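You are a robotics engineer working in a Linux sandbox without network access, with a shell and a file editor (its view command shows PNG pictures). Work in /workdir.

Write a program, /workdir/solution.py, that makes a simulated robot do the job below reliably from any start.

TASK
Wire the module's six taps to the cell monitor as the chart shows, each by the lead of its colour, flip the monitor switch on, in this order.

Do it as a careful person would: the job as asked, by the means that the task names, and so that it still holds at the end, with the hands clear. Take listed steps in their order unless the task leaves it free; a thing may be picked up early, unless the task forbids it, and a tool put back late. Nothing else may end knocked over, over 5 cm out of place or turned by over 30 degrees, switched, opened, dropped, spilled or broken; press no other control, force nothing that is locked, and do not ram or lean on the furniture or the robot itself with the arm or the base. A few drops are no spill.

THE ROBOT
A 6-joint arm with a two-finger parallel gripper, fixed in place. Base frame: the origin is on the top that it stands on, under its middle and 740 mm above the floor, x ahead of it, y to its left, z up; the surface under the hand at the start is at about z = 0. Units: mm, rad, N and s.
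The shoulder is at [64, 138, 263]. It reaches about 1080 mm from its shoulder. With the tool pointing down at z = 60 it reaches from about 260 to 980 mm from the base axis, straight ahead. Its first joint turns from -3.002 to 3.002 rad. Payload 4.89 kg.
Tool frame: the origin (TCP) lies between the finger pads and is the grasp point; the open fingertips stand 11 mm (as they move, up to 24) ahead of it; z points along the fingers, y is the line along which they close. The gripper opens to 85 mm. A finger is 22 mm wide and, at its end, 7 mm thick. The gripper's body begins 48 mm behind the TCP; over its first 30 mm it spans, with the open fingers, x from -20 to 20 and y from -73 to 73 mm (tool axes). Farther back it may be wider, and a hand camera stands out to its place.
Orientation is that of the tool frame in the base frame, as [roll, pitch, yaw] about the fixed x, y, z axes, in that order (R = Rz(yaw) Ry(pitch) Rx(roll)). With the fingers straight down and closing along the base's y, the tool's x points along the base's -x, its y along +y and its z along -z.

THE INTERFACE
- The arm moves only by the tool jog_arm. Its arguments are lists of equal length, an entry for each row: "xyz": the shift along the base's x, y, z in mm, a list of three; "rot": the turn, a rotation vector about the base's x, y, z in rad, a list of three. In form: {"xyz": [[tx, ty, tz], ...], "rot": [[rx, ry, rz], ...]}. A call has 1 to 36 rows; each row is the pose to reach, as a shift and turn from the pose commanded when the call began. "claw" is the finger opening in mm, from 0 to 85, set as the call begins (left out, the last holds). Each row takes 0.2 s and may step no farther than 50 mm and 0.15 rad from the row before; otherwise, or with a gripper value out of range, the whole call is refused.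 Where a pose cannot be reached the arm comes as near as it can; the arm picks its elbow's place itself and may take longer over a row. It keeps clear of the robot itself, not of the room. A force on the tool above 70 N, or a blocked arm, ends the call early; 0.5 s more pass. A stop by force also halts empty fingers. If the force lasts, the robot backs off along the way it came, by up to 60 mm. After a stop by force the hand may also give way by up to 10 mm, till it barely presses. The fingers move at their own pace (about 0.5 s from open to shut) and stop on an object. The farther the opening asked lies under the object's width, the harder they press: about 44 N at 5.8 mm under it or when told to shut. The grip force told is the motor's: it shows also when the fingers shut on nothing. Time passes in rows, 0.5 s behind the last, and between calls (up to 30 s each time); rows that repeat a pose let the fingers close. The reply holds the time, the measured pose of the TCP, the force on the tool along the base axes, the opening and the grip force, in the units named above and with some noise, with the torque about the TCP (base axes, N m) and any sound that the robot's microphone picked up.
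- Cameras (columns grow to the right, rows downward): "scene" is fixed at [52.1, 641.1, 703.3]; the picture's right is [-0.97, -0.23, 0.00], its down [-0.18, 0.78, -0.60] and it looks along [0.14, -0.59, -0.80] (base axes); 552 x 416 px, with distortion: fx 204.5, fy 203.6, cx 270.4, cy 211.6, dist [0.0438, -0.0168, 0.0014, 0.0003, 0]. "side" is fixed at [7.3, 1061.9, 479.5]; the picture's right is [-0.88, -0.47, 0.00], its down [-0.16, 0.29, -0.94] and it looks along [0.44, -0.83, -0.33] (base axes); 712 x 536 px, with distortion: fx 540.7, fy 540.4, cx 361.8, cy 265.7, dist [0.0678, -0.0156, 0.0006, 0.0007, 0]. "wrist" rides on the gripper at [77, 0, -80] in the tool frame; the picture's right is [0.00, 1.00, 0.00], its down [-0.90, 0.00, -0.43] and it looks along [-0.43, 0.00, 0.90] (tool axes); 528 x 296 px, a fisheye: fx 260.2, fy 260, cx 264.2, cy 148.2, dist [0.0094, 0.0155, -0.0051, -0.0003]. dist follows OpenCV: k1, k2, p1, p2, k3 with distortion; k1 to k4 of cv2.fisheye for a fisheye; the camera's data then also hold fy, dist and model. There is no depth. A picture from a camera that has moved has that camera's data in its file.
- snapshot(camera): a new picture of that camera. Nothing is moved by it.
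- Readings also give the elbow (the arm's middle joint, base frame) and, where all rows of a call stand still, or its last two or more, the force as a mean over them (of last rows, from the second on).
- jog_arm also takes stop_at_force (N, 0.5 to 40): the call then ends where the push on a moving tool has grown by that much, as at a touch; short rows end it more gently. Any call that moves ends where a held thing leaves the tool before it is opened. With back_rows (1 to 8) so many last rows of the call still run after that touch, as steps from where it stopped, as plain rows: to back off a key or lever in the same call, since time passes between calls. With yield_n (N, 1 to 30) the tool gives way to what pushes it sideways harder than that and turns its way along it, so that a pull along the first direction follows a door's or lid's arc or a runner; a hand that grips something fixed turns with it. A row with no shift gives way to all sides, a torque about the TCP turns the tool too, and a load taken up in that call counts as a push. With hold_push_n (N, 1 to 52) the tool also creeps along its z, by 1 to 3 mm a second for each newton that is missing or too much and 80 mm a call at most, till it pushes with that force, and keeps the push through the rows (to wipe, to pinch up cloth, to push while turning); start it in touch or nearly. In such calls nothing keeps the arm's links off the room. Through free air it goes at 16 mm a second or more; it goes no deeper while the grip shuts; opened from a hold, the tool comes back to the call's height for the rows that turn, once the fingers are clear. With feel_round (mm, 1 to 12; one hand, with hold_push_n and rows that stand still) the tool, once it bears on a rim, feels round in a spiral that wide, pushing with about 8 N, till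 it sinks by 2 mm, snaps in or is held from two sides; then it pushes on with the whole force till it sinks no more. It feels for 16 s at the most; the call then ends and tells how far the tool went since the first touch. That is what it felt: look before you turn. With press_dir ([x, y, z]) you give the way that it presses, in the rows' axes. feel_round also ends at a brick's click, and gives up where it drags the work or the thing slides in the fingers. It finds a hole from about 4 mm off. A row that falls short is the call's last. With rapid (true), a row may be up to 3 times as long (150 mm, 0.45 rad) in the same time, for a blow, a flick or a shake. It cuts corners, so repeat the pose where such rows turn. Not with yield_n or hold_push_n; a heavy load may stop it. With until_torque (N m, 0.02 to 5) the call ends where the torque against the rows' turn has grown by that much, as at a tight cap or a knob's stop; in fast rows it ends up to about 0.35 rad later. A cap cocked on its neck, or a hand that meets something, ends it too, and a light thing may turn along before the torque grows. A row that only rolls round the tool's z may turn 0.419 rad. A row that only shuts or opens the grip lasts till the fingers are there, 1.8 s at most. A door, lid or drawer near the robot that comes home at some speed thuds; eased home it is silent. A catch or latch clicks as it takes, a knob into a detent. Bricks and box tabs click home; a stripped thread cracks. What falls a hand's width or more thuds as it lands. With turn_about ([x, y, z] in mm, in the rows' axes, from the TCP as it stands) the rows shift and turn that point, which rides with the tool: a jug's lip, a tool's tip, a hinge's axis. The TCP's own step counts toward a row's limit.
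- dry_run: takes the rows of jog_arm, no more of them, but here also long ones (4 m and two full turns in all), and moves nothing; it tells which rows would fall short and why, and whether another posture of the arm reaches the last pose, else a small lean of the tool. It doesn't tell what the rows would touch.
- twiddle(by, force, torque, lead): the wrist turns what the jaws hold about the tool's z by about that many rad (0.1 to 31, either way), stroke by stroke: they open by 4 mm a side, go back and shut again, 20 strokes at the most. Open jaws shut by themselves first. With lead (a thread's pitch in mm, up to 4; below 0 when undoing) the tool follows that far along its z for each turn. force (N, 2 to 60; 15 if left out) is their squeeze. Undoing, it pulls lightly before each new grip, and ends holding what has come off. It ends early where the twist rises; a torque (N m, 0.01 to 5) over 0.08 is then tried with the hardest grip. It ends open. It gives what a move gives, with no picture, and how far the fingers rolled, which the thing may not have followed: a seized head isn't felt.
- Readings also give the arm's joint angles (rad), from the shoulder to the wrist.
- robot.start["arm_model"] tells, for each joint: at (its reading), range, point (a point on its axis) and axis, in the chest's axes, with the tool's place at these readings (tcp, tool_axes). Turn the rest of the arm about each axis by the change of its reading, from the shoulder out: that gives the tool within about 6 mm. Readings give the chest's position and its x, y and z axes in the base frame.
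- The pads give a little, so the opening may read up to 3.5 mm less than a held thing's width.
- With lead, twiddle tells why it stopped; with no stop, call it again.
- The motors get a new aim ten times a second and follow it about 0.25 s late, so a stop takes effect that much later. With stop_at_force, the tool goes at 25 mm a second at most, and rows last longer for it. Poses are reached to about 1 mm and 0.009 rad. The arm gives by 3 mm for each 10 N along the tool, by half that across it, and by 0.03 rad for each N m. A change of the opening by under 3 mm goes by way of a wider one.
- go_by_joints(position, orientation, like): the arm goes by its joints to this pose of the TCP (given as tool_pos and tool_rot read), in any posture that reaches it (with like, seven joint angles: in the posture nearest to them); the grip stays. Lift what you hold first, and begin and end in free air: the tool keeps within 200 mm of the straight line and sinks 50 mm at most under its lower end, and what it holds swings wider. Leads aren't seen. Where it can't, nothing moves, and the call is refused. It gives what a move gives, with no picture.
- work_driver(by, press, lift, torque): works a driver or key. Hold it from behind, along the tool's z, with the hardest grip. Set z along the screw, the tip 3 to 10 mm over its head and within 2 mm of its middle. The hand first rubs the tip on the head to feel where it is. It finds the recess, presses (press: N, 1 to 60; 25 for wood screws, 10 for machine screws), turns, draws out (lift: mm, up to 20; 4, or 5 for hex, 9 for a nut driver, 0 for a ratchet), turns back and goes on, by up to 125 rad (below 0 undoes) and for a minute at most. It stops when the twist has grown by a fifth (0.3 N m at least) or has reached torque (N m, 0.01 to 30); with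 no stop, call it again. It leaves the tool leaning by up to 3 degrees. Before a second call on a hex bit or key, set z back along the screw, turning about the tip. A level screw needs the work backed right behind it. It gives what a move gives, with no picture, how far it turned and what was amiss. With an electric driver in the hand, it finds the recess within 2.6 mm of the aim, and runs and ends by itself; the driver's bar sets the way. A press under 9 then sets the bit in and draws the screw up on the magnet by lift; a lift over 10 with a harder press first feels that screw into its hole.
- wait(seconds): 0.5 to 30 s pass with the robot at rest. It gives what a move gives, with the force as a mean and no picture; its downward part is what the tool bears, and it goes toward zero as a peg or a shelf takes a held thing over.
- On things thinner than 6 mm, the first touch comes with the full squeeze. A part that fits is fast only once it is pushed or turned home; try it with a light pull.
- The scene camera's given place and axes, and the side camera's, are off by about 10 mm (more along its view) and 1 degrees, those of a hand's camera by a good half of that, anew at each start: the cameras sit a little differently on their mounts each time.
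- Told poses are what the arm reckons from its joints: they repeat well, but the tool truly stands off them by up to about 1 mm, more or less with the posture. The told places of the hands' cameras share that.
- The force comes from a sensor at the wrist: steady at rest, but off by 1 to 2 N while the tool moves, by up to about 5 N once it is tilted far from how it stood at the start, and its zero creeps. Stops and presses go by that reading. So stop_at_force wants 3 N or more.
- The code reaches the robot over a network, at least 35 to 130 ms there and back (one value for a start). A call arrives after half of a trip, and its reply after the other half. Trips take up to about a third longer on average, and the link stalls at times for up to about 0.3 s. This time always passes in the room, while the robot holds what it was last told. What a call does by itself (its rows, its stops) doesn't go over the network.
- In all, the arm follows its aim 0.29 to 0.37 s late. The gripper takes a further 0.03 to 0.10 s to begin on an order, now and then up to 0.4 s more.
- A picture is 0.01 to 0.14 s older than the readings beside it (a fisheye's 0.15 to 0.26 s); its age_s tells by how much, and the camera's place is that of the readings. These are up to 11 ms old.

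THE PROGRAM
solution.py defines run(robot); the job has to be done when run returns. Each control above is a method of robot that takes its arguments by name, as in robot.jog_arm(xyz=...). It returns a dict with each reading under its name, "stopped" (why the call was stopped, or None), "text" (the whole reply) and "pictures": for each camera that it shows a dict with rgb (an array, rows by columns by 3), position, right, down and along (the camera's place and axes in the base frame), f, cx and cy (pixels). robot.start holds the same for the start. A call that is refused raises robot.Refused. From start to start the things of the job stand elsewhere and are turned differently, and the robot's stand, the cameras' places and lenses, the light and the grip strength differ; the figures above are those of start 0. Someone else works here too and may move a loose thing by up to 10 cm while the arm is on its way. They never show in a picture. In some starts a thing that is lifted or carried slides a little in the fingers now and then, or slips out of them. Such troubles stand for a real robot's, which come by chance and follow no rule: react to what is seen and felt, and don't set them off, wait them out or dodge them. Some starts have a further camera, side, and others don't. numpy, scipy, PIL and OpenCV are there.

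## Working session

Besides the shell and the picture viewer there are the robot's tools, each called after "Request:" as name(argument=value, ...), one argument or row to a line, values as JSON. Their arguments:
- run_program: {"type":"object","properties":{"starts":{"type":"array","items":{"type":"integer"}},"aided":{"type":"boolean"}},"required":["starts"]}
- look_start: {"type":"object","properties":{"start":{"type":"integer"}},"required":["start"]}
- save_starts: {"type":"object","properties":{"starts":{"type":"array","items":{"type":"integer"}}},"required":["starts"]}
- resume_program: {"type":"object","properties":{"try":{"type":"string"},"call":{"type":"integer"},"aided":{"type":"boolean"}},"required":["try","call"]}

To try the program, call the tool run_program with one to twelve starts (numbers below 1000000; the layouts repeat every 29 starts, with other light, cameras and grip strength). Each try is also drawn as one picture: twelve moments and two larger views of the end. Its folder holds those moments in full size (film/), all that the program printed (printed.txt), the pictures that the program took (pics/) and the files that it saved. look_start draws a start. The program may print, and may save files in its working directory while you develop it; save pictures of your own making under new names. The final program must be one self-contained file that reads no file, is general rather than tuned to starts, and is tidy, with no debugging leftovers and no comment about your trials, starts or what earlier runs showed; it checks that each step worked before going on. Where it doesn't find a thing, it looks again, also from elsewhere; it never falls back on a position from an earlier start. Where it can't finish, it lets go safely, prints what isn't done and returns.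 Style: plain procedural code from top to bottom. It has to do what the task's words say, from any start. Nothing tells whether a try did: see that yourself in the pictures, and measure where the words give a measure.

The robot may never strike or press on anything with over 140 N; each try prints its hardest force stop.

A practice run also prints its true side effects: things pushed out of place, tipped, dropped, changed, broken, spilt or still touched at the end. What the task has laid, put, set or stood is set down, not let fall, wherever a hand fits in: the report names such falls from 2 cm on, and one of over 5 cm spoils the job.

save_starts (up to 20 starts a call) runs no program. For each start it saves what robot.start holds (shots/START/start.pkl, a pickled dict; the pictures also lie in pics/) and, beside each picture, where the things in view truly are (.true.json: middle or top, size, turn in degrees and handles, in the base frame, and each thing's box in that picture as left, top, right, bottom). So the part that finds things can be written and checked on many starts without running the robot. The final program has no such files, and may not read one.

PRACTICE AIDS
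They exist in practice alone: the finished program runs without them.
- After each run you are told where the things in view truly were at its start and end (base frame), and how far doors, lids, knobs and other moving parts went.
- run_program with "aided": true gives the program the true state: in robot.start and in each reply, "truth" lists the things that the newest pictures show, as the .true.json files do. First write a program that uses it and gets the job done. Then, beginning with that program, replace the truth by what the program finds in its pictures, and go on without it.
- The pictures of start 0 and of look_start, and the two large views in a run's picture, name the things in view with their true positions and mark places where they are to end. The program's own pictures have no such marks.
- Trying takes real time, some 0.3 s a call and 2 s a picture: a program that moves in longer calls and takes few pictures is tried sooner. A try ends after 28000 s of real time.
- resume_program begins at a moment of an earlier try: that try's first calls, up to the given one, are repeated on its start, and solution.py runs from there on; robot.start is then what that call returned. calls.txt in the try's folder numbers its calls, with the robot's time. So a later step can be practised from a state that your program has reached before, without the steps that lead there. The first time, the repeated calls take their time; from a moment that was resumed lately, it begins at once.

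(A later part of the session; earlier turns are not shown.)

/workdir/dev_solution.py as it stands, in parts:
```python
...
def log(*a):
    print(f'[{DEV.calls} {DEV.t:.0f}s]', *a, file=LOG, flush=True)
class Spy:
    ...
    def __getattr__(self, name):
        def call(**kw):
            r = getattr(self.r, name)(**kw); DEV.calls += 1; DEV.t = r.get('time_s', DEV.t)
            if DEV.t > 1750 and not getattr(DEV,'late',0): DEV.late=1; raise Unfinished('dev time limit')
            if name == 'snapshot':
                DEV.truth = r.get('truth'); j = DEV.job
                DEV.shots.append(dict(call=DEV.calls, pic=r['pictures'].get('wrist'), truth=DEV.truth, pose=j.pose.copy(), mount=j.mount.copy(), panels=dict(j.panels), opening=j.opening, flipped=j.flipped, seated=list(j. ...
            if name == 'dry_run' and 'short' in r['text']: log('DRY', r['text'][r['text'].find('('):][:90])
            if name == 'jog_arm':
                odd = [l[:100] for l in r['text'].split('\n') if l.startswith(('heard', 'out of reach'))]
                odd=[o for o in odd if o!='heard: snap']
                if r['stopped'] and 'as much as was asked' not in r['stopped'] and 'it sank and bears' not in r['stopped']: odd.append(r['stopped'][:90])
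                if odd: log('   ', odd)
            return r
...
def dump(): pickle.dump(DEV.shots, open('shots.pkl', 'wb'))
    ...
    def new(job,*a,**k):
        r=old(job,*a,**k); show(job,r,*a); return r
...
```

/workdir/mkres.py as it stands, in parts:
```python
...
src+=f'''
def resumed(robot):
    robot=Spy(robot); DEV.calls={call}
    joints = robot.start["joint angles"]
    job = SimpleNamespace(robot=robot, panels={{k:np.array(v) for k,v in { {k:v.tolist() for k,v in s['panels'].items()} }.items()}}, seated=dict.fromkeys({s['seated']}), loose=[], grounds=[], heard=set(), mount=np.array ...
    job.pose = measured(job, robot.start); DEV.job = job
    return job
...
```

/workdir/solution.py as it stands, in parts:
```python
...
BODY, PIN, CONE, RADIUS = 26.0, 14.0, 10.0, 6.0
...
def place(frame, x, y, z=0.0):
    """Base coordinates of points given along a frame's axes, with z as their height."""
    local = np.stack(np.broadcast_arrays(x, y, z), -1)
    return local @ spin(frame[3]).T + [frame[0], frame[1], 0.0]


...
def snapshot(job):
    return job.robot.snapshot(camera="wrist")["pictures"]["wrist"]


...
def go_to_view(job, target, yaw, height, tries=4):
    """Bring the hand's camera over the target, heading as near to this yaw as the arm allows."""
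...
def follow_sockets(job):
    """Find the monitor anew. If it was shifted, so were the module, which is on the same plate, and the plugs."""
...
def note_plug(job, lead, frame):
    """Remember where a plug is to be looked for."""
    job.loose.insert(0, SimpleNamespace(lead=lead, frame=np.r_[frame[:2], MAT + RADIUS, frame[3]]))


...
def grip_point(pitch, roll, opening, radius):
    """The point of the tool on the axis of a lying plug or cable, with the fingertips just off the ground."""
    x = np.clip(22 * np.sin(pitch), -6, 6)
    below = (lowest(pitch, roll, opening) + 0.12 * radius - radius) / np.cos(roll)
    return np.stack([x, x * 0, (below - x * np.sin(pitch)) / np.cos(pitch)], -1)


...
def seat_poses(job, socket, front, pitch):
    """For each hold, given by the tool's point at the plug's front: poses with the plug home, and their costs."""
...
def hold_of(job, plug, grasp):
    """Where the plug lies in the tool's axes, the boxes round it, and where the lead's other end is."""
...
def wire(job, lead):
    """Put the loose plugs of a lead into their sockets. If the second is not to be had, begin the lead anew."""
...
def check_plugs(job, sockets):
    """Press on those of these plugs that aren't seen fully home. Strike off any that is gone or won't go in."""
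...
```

View /workdir/ends045.png

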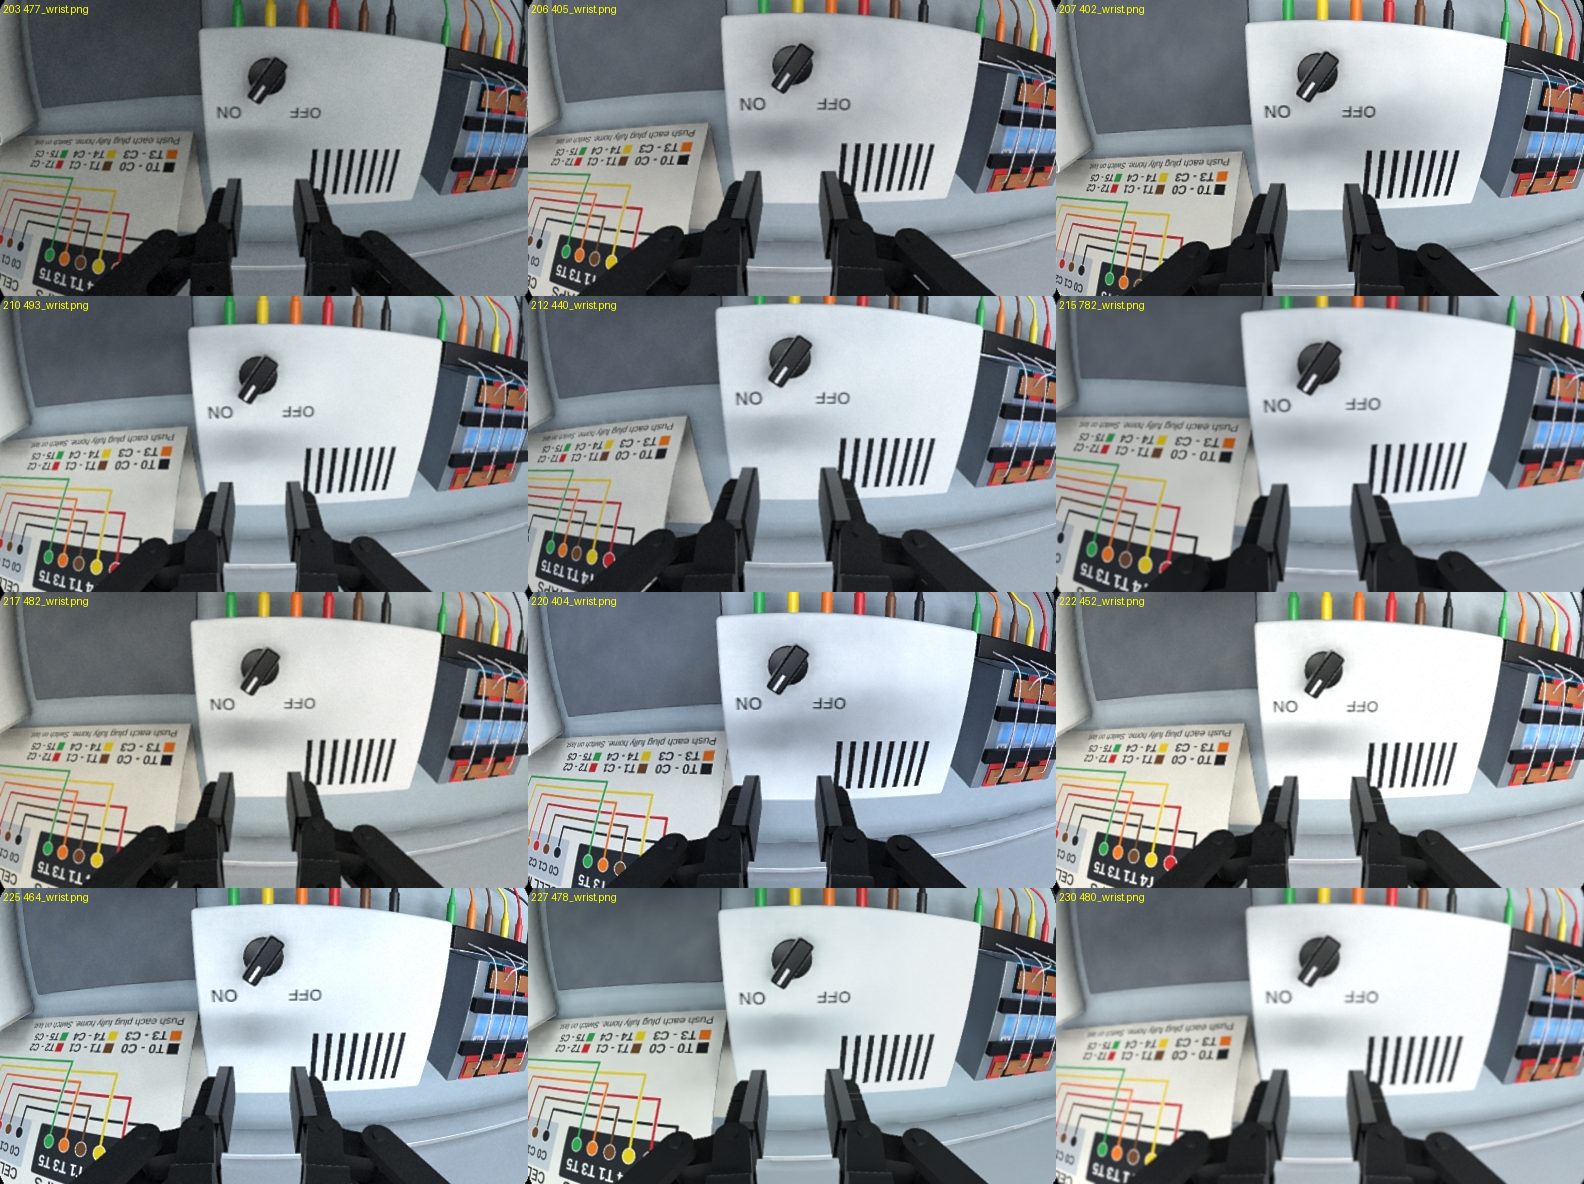

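View /workdir/runs/045_start215/film.png

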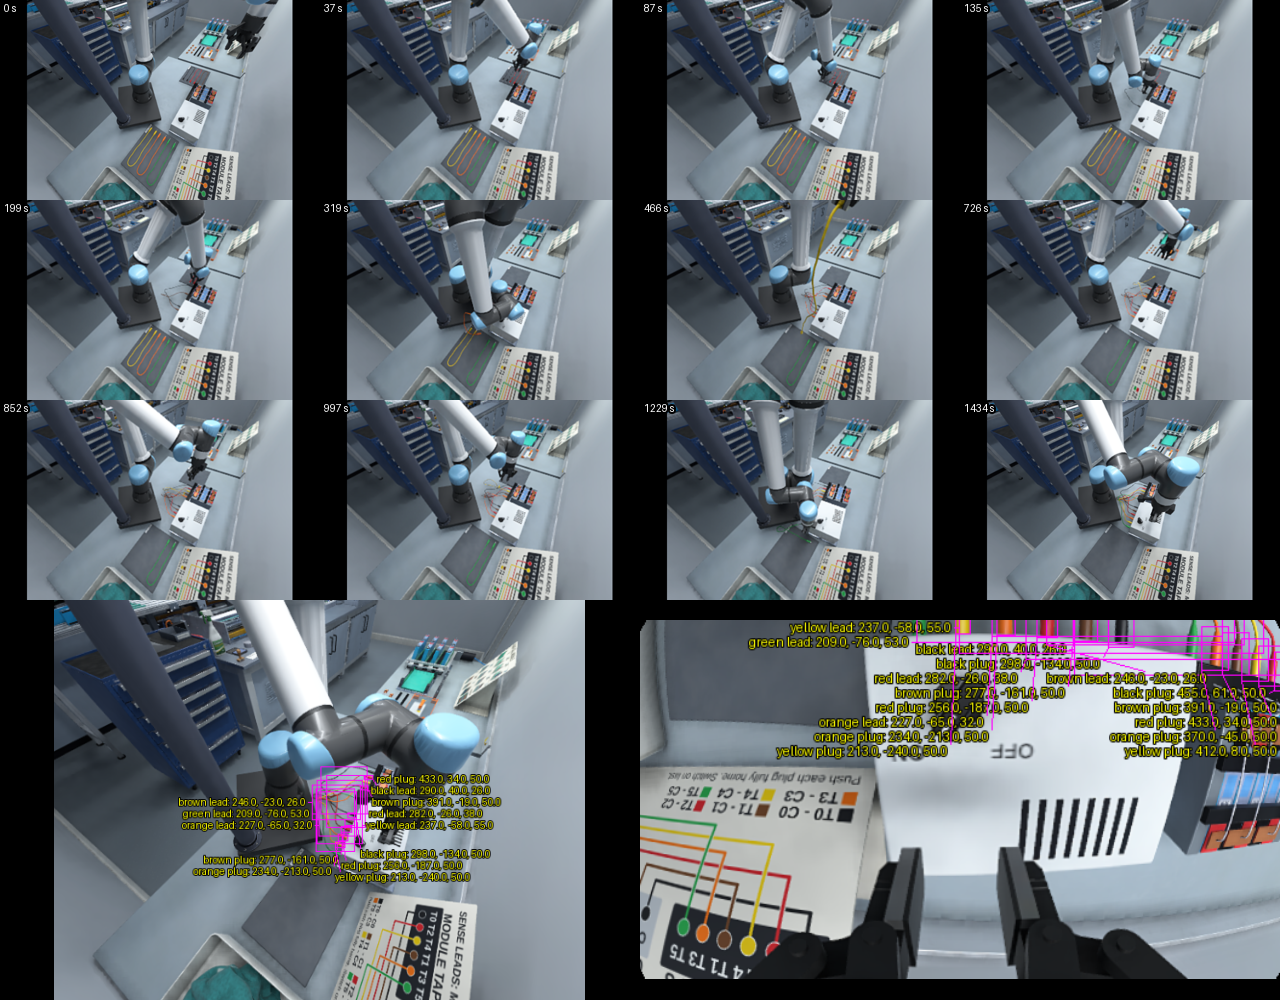

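```bash
cd /workdir; python - <<'E'
import glob, json
from PIL import Image, ImageDraw
runs=sorted(glob.glob('runs/045_start*'))
im=Image.new('RGB',(400*4,150*6))
for k,r in enumerate(runs):
    p=sorted(glob.glob(r+'/pics/*wrist.png'))
    for j,f in enumerate(p[-4:-2]):
        t=Image.open(f).convert('RGB').crop((84,20,444,155)).resize((400,150)); ImageDraw.Draw(t).text((3,3),r[-3:]+' '+f.split('/')[-1][:3],fill=(255,255,0)); im.paste(t,((2*k+j)%4*400,(2*k+j)//4*150))
im.save('plugs045.png')
p=sorted(glob.glob('runs/045_start215/pics/*wrist.png'))
print(len(p),[f.split('/')[-1][:3] for f in p])
E
grep snapshot runs/045_start215/calls.txt | awk '{printf "%s:%d ",$1,$2}'; echo; head -3 runs/045_start203/calls.txt; cat runs/045_start203/pics/477_wrist.json | head -c 600
```

```text
105 ['000', '004', '007', '011', '014', '018', '021', '025', '028', '033', '037', '060', '065', '088', '092', '115', '119', '138', '142', '163', '167', '188', '191', '203', '231', '235', '263', '267', '308', '312', '315', '318', '321', '324', '327', '331', '349', '352', '356', '359', '362', '365', '368', '371', '375', '378', '381', '385', '402', '406', '410', '429', '432', '435', '438', '441', '444', '448', '465', '468', '471', '474', '477', '480', '483', '486', '490', '493', '510', '513', '516', '520', '534', '538', '558', '563', '589', '592', '595', '598', '601', '605', '608', '626', '631', '634', '652', '656', '675', '679', '699', '704', '728', '731', '735', '738', '741', '744', '747', '750', '753', '765', '768', '771', '782']
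3:5 6:10 9:12 12:16 15:19 18:22 21:25 24:29 28:35 31:39 49:71 53:76 71:110 75:115 93:150 97:155 113:188 117:194 135:227 139:234 157:269 160:274 171:293 196:338 200:344 225:417 229:423 266:552 269:556 272:559 275:561 278:564 281:568 284:574 288:579 305:612 308:615 311:618 314:620 317:624 320:627 323:631 326:634 330:643 333:646 336:650 339:653 355:720 358:726 362:732 380:766 383:769 386:771 389:774 392:778 395:781 399:791 415:821 418:825 421:828 424:832 427:836 430:839 433:843 436:847 439:852 442:856 458:902 461:904 464:910 468:915 482:944 485:948 505:994 509:1002 534:1091 537:1096 540:1098 543:1100 546:1103 549:1107 552:1112 570:1143 575:1155 578:1159 595:1194 599:1200 617:1235 621:1241 640:1308 645:1317 669:1361 672:1365 675:1368 678:1371 681:1373 684:1376 687:1378 690:1381 693:1384 705:1407 708:1409 711:1412 722:1433 
1 3.5 s dry_run
2 6.0 s jog_arm
3 6.1 s snapshot
{"position": [353.4, -54.8, 319.6], "right": [0.0191, 0.9998, 0.0001], "down": [0.9023, -0.0173, 0.4308], "along": [0.4307, -0.0081, -0.9024], "f": 260.2, "cx": 264.2, "cy": 148.2, "fy": 260.0, "dist": [0.0094, 0.0155, -0.0051, -0.0003], "model": "fisheye", "age_s": 0.212}
```

View /workdir/plugs045.png

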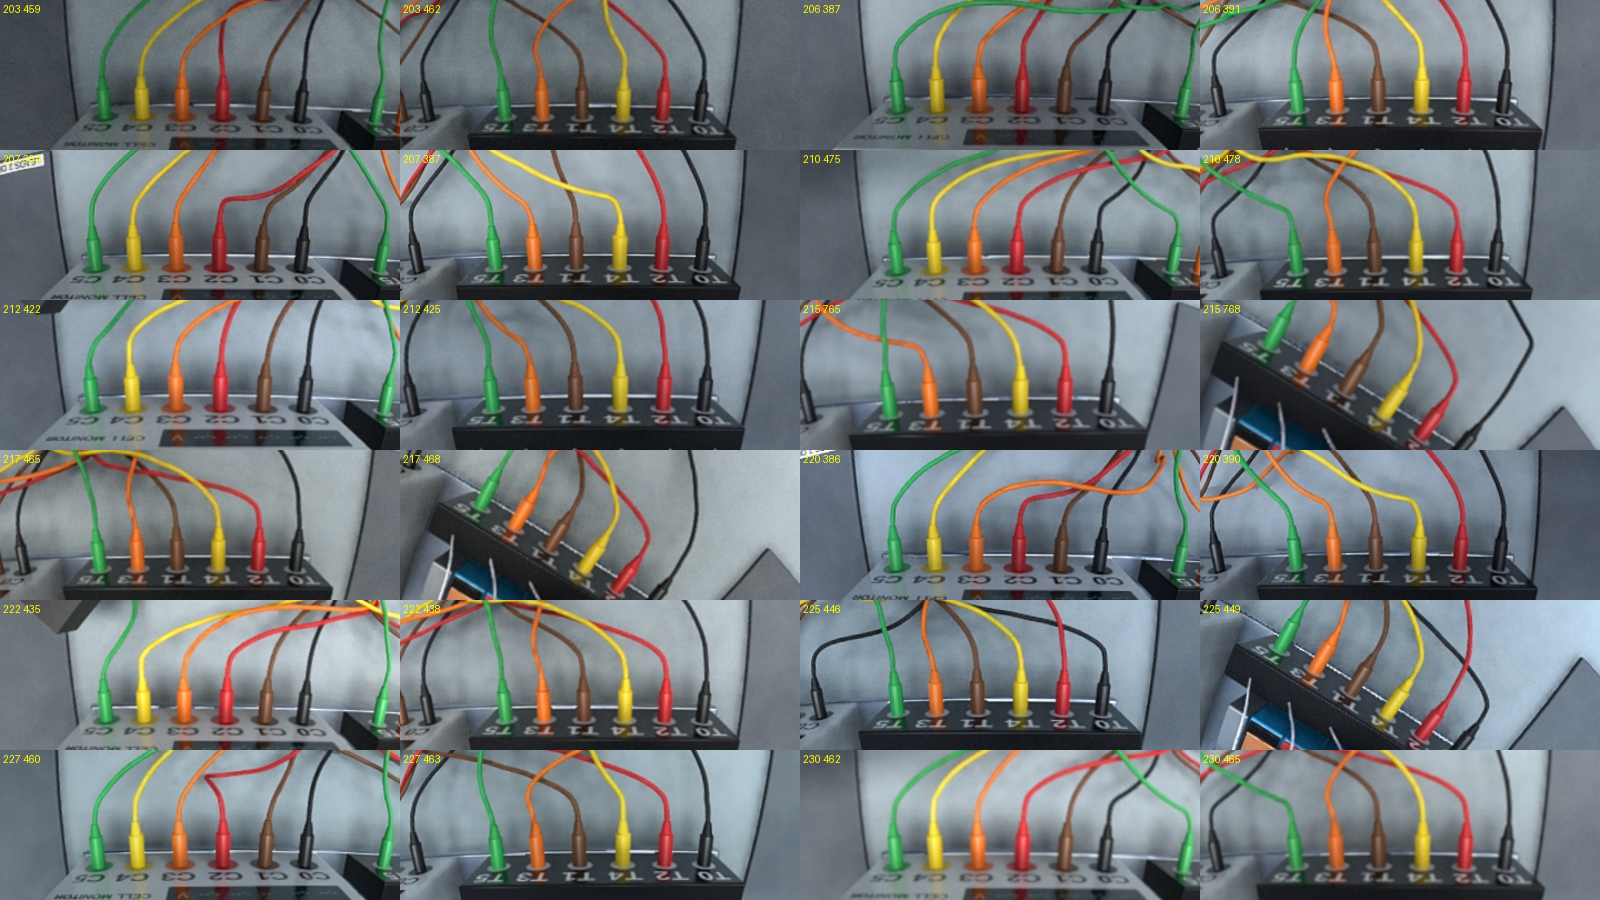

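```bash
cd /workdir; python - <<'E'
import glob, json
from PIL import Image, ImageDraw
names=['267','308','324','327','331','349','352','356','375','381','385','402','406','410','429','448','465','486','490','493','510','520','534','538','558','563','589','605','608','626','631','634','652','656','675']
W,H=316,177
im=Image.new('RGB',(W*5,H*7))
for k,n in enumerate(names):
    t=Image.open(f'runs/045_start215/pics/{n}_wrist.png').convert('RGB').resize((W,H)); ImageDraw.Draw(t).text((3,3),n,fill=(255,255,0)); im.paste(t,(k%5*W,k//5*H))
im.save('v215.png')
E
```

```text
(no output)
```

View /workdir/v215.png

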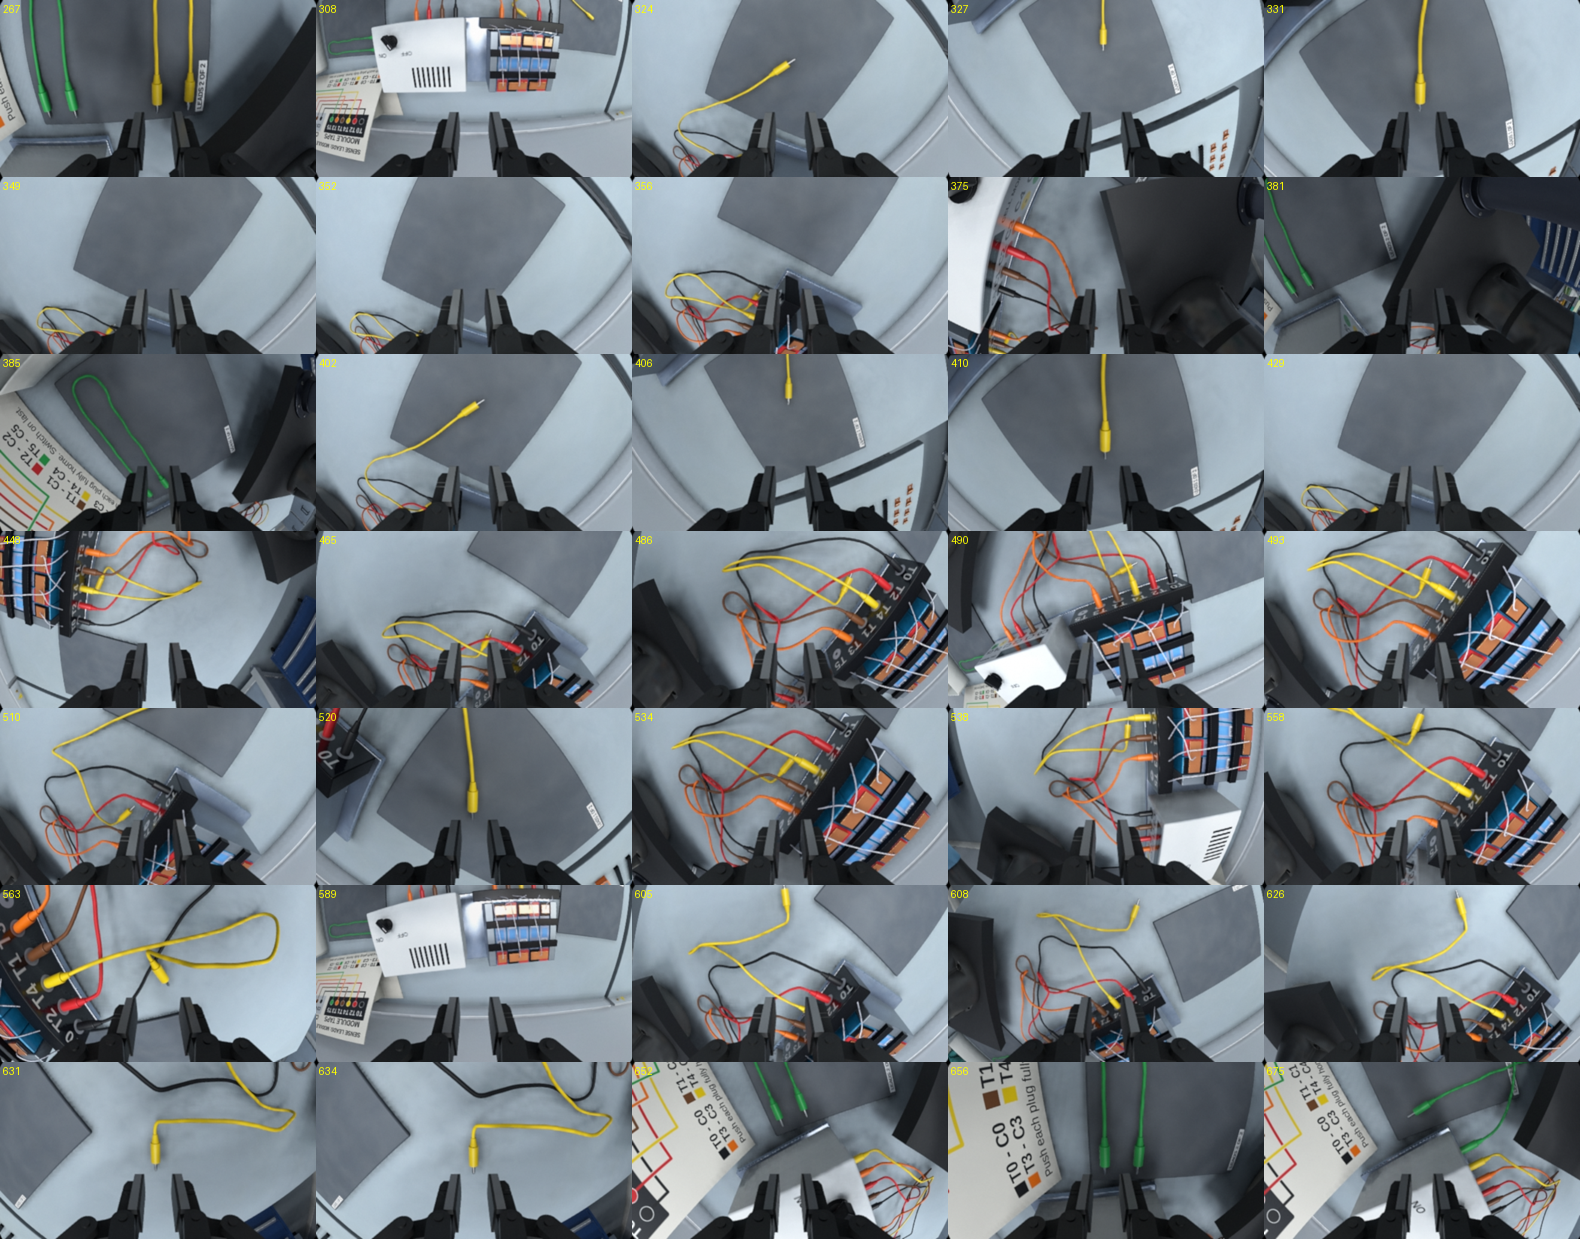

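```bash
cd /workdir; cat > xlid.py <<'E'
def test(job):
    for socket in list(job.seated):
        pitch=np.radians(7.0 if socket[1]==5 else 3.0); point=grip_point(np.array(pitch),0.0,20,RADIUS)
        plug=SimpleNamespace(lead=socket[1],frame=np.r_[place(job.panels['monitor'],65.,-163.,14.),job.panels['monitor'][3]+np.pi/2])
        hold=hold_of(job,plug,SimpleNamespace(sense=1,pose=np.r_[0,0,0,plug.frame[3],pitch,0],point=point,depth=22,fits=True))
        seats,costs=(v[0] for v in seat_poses(job,socket,hold.front[None],np.array([pitch])))
        job.seated[socket]=SimpleNamespace(hold=hold,pose=seats[np.argmin(costs)],flipped=False)
    note_plug(job,5,np.r_[place(job.panels['monitor'],48.,-107.,14.),0.])
    wire(job,5); follow_sockets(job); check_plugs(job,list(job.seated)); log('seated',len(job.seated))
    mon=job.panels['monitor']; go_to_view(job,place(mon,-60.,100.,50.),mon[3],380); snapshot(job)
resumed_run=run
def run(robot):
    if robot.start['time_s']>1: return resumed_run(robot)
    try: whole_run(Spy(robot))
    except Exception: log(traceback.format_exc())
    dump()
E
python mkres.py 044_start178 433 xlid.py; python - <<'E'
s=open('/workdir/solution.py').read()
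s=s.replace("\ndef resumed(robot):","\nwhole_run=run\ndef resumed(robot):").replace("DEV.t > 1750","DEV.t > 1600")
s=s.replace("if r['stopped'] and 'as much","if np.linalg.norm(r['contact_force'])>25: odd.append(str(r['contact_force']))\n                if r['stopped'] and 'as much")
open('/workdir/solution.py','w').write(s)
E
python -c "
import ast;ast.parse(open('/workdir/solution.py').read())"; grep -c "whole_run" solution.py
```

```text
2
```

Request:
run_program(
  starts=[203],
  aided=true,
)

```text
start 203: the program ran to its end; ended at 783 s after 380 calls; force stops 0; side effects: none; picture: runs/046_start203/film.png
truly, at the start (base frame, mm): black lead middle [240.0, 561.0, 10.0]; black plug middle [220.0, 424.0, 14.0], turned -180.0 degrees; black plug middle [260.0, 424.0, 14.0], turned 180.0 degrees; brown lead middle [384.0, 561.0, 10.0]; brown plug middle [364.0, 424.0, 14.0], turned -180.0 degrees; brown plug middle [404.0, 424.0, 14.0], turned 180.0 degrees; red lead middle [312.0, 561.0, 10.0]; red plug middle [292.0, 424.0, 14.0], turned -180.0 degrees; red plug middle [332.0, 424.0, 14.0], turned 180.0 degrees; orange lead middle [312.0, -311.0, 10.0]; orange plug middle [292.0, -174.0, 14.0], turned 0.0 degrees; orange plug middle [332.0, -174.0, 14.0], turned 0.0 degrees; yellow lead middle [240.0, -311.0, 10.0]; yellow plug middle [220.0, -174.0, 14.0], turned 0.0 degrees; yellow plug middle [260.0, -174.0, 14.0], turned 0.0 degrees; green lead middle [384.0, -311.0, 10.0]
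truly, at the end (base frame, mm): black lead middle [216.0, 208.0, 19.0]; black plug middle [332.0, 84.0, 50.0], turned -91.0 degrees; black plug middle [334.0, 334.0, 50.0], turned -90.0 degrees; brown lead middle [226.0, 120.0, 29.0]; brown plug middle [331.0, 51.0, 50.0], turned 89.0 degrees; brown plug middle [333.0, 232.0, 50.0], turned -90.0 degrees; red lead middle [252.0, 135.0, 31.0]; red plug middle [331.0, 16.0, 50.0], turned -89.0 degrees; red plug middle [334.0, 300.0, 50.0], turned -91.0 degrees; orange lead middle [235.0, 129.0, 31.0]; orange plug middle [333.0, 199.0, 50.0], turned 89.0 degrees; orange plug middle [331.0, -18.0, 50.0], turned -91.0 degrees; yellow lead middle [227.0, 106.0, 27.0]; yellow plug middle [334.0, 266.0, 50.0], turned -90.0 degrees; yellow plug middle [330.0, -52.0, 50.0], turned -91.0 degrees; green lead middle [243.0, 77.0, 42.0]
All six leads are plugged in, and the monitor is on.
```

Request:
resume_program(
  try="044_start178",
  call=433,
  aided=true,
)

```text
start 178: the program ran to its end; ended at 1148 s after 164 calls; force stops 0; side effects: none; picture: runs/047_start178/film.png
truly, at the start (base frame, mm): black lead middle [238.0, 19.0, 10.0]; black plug middle [217.0, -118.0, 14.0], turned 180.0 degrees; black plug middle [257.0, -119.0, 14.0], turned 180.0 degrees; brown lead middle [382.0, 18.0, 10.0]; brown plug middle [361.0, -119.0, 14.0], turned 180.0 degrees; brown plug middle [401.0, -120.0, 14.0], turned 180.0 degrees; red lead middle [310.0, 18.0, 10.0]; red plug middle [289.0, -119.0, 14.0], turned 180.0 degrees; red plug middle [329.0, -119.0, 14.0], turned 180.0 degrees; orange lead middle [312.0, -861.0, 10.0]; orange plug middle [292.0, -724.0, 14.0], turned 0.0 degrees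; orange plug middle [332.0, -724.0, 14.0], turned 0.0 degrees; yellow lead middle [240.0, -861.0, 10.0]; yellow plug middle [220.0, -724.0, 14.0], turned 0.0 degrees; yellow plug middle [260.0, -724.0, 14.0], turned 0.0 degrees; green lead middle [384.0, -861.0, 10.0]
truly, at the end (base frame, mm): black lead middle [180.0, -329.0, 24.0]; black plug middle [295.0, -462.0, 50.0], turned -91.0 degrees; black plug middle [301.0, -213.0, 50.0], turned -91.0 degrees; brown lead middle [180.0, -380.0, 32.0]; brown plug middle [294.0, -496.0, 50.0], turned 88.0 degrees; brown plug middle [299.0, -314.0, 50.0], turned -92.0 degrees; red lead middle [198.0, -375.0, 30.0]; red plug middle [293.0, -530.0, 50.0], turned -91.0 degrees; red plug middle [300.0, -247.0, 50.0], turned -91.0 degrees; orange lead middle [182.0, -457.0, 32.0]; orange plug middle [298.0, -348.0, 50.0], turned -92.0 degrees; orange plug middle [292.0, -564.0, 50.0], turned -92.0 degrees; yellow lead middle [265.0, -448.0, 75.0]; yellow plug middle [300.0, -281.0, 50.0], turned -91.0 degrees; yellow plug middle [291.0, -598.0, 50.0], turned -93.0 degrees; green lead middle [246.0, -715.0, 48.0]
```

```bash
cd /workdir; cp final_v1.py solution.py; cmp solution.py runs/045_start203/solution.py && echo restored; cut -c1-170 runs/047_start178/log.txt | tail -50; echo; grep -n "\['" runs/046_start203/log.txt | cut -c1-200 | head; for r in 045 046; do grep snapshot runs/${r}_start203/calls.txt | awk '{printf "%s:%d ",$1,$2}'; echo; done
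```

```text
restored
[466 876s] search green [] truth 
[472 910s]    drift [ 0.1  0.3 -0.8  0.1 -0.1 -0.2]
[474 912s]  REGRIP ('monitor', 5) 0.0 False 16.1
[474 912s]  pull_out ('monitor', 5) False
[507 954s] search green [] truth 
[513 988s]    drift [ 0.1  0.6 -0.5  0.   0.   0. ]
[515 990s]  REGRIP ('monitor', 5) 0.0 False 16.1
[515 990s]  pull_out ('monitor', 5) False
[548 1032s] search green [] truth 
[554 1066s]    drift [-0.4  0.3 -0.5 -0.   0.  -0.1]
[556 1068s]  REGRIP ('monitor', 5) 0.0 False 16.1
[556 1068s]  pull_out ('monitor', 5) False
[589 1111s] search green [] truth 
[595 1146s]    drift [ 0.5  0.8 -0.4 -0.  -0.1 -0.1]
[597 1148s]  REGRIP ('monitor', 5) 0.0 False 16.1
[597 1148s]  pull_out ('monitor', 5) False
[597 1148s] Traceback (most recent call last):
  File "solution.py", line 1501, in run
    try: test(resumed(robot))
         ~~~~^^^^^^^^^^^^^^^^
  File "solution.py", line 1512, in test
    wire(job,5); follow_sockets(job); check_plugs(job,list(job.seated)); log('seated',len(job.seated))
    ~~~~^^^^^^^
  File "solution.py", line 1291, in wire
    raise Unfinished(f"the {COLOURS[lead]} lead could not be plugged in")
<run_path>.Unfinished: the green lead could not be plugged in


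126:[375 778s]     ['heard: click', 'stopped in row 27: the torque grew by the amount asked; the commanded pose is now the meas']
3:6 6:10 9:13 12:15 15:18 18:22 21:25 24:29 28:35 31:39 49:72 53:77 75:146 79:151 97:185 101:190 122:258 126:264 144:299 148:305 168:366 171:371 182:391 207:436 211:441 231:505 235:511 252:544 255:550 276:593 279:600 289:615 292:619 306:642 309:649 328:687 332:695 353:762 357:769 373:801 377:806 397:869 400:874 403:877 406:879 409:882 412:884 415:887 418:890 429:912 
3:6 6:10 9:13 12:15 15:19 18:22 21:25 24:29 28:35 31:39 43:60 50:72 54:76 67:126 74:139 78:145 88:164 95:176 99:181 111:230 118:244 122:249 134:271 141:283 144:287 164:326 168:332 182:379 189:392 192:398 203:416 213:436 227:459 231:464 245:513 253:527 257:533 269:554 276:566 280:571 293:621 300:634 304:640 316:661 323:674 327:679 341:728 348:741 351:745 354:748 357:750 360:753 363:755 366:758 369:761 380:783 
```

View /workdir/runs/047_start178/film.png

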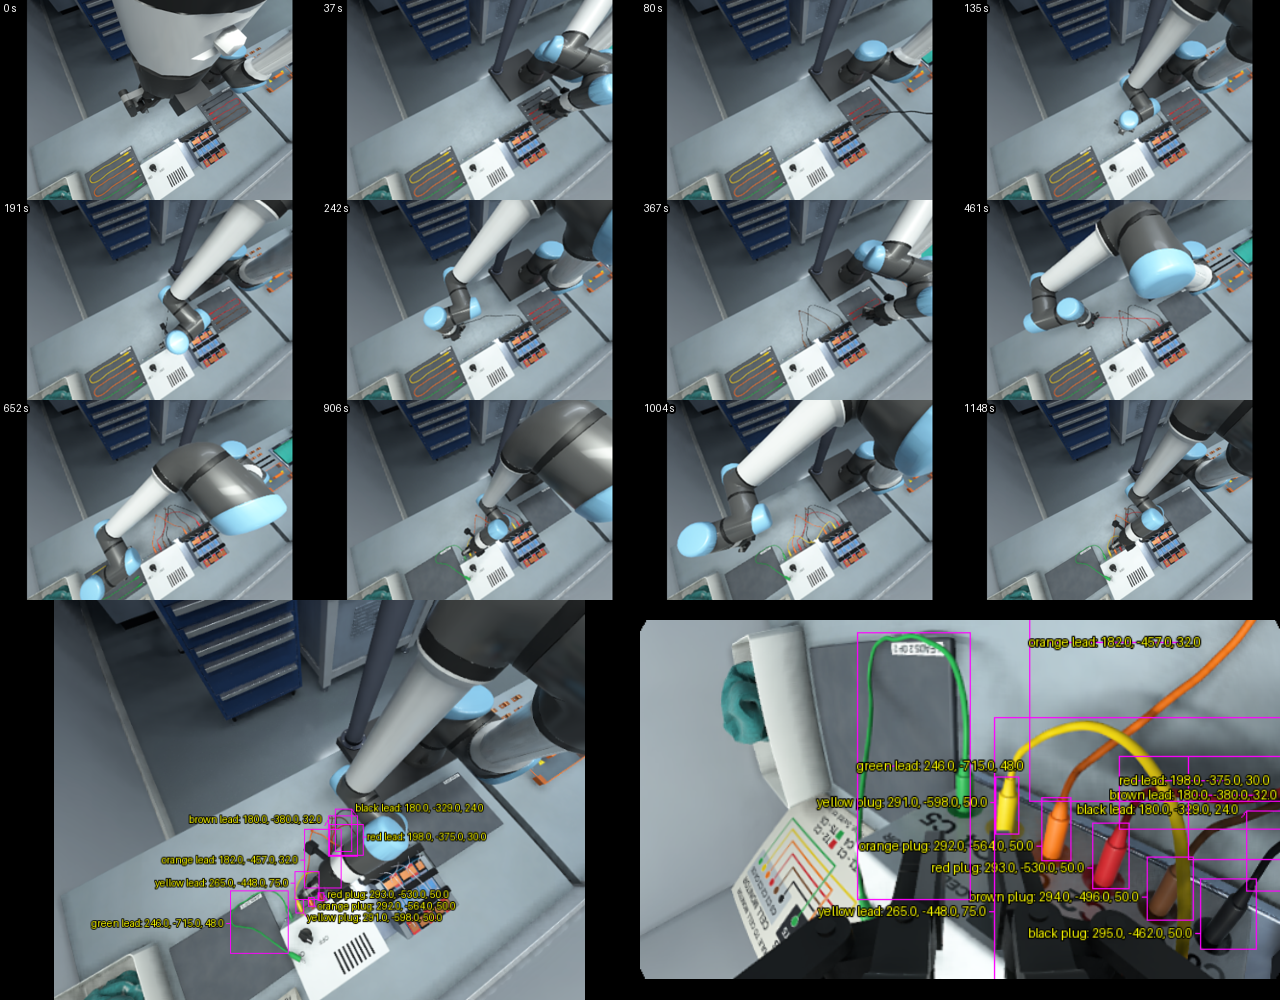

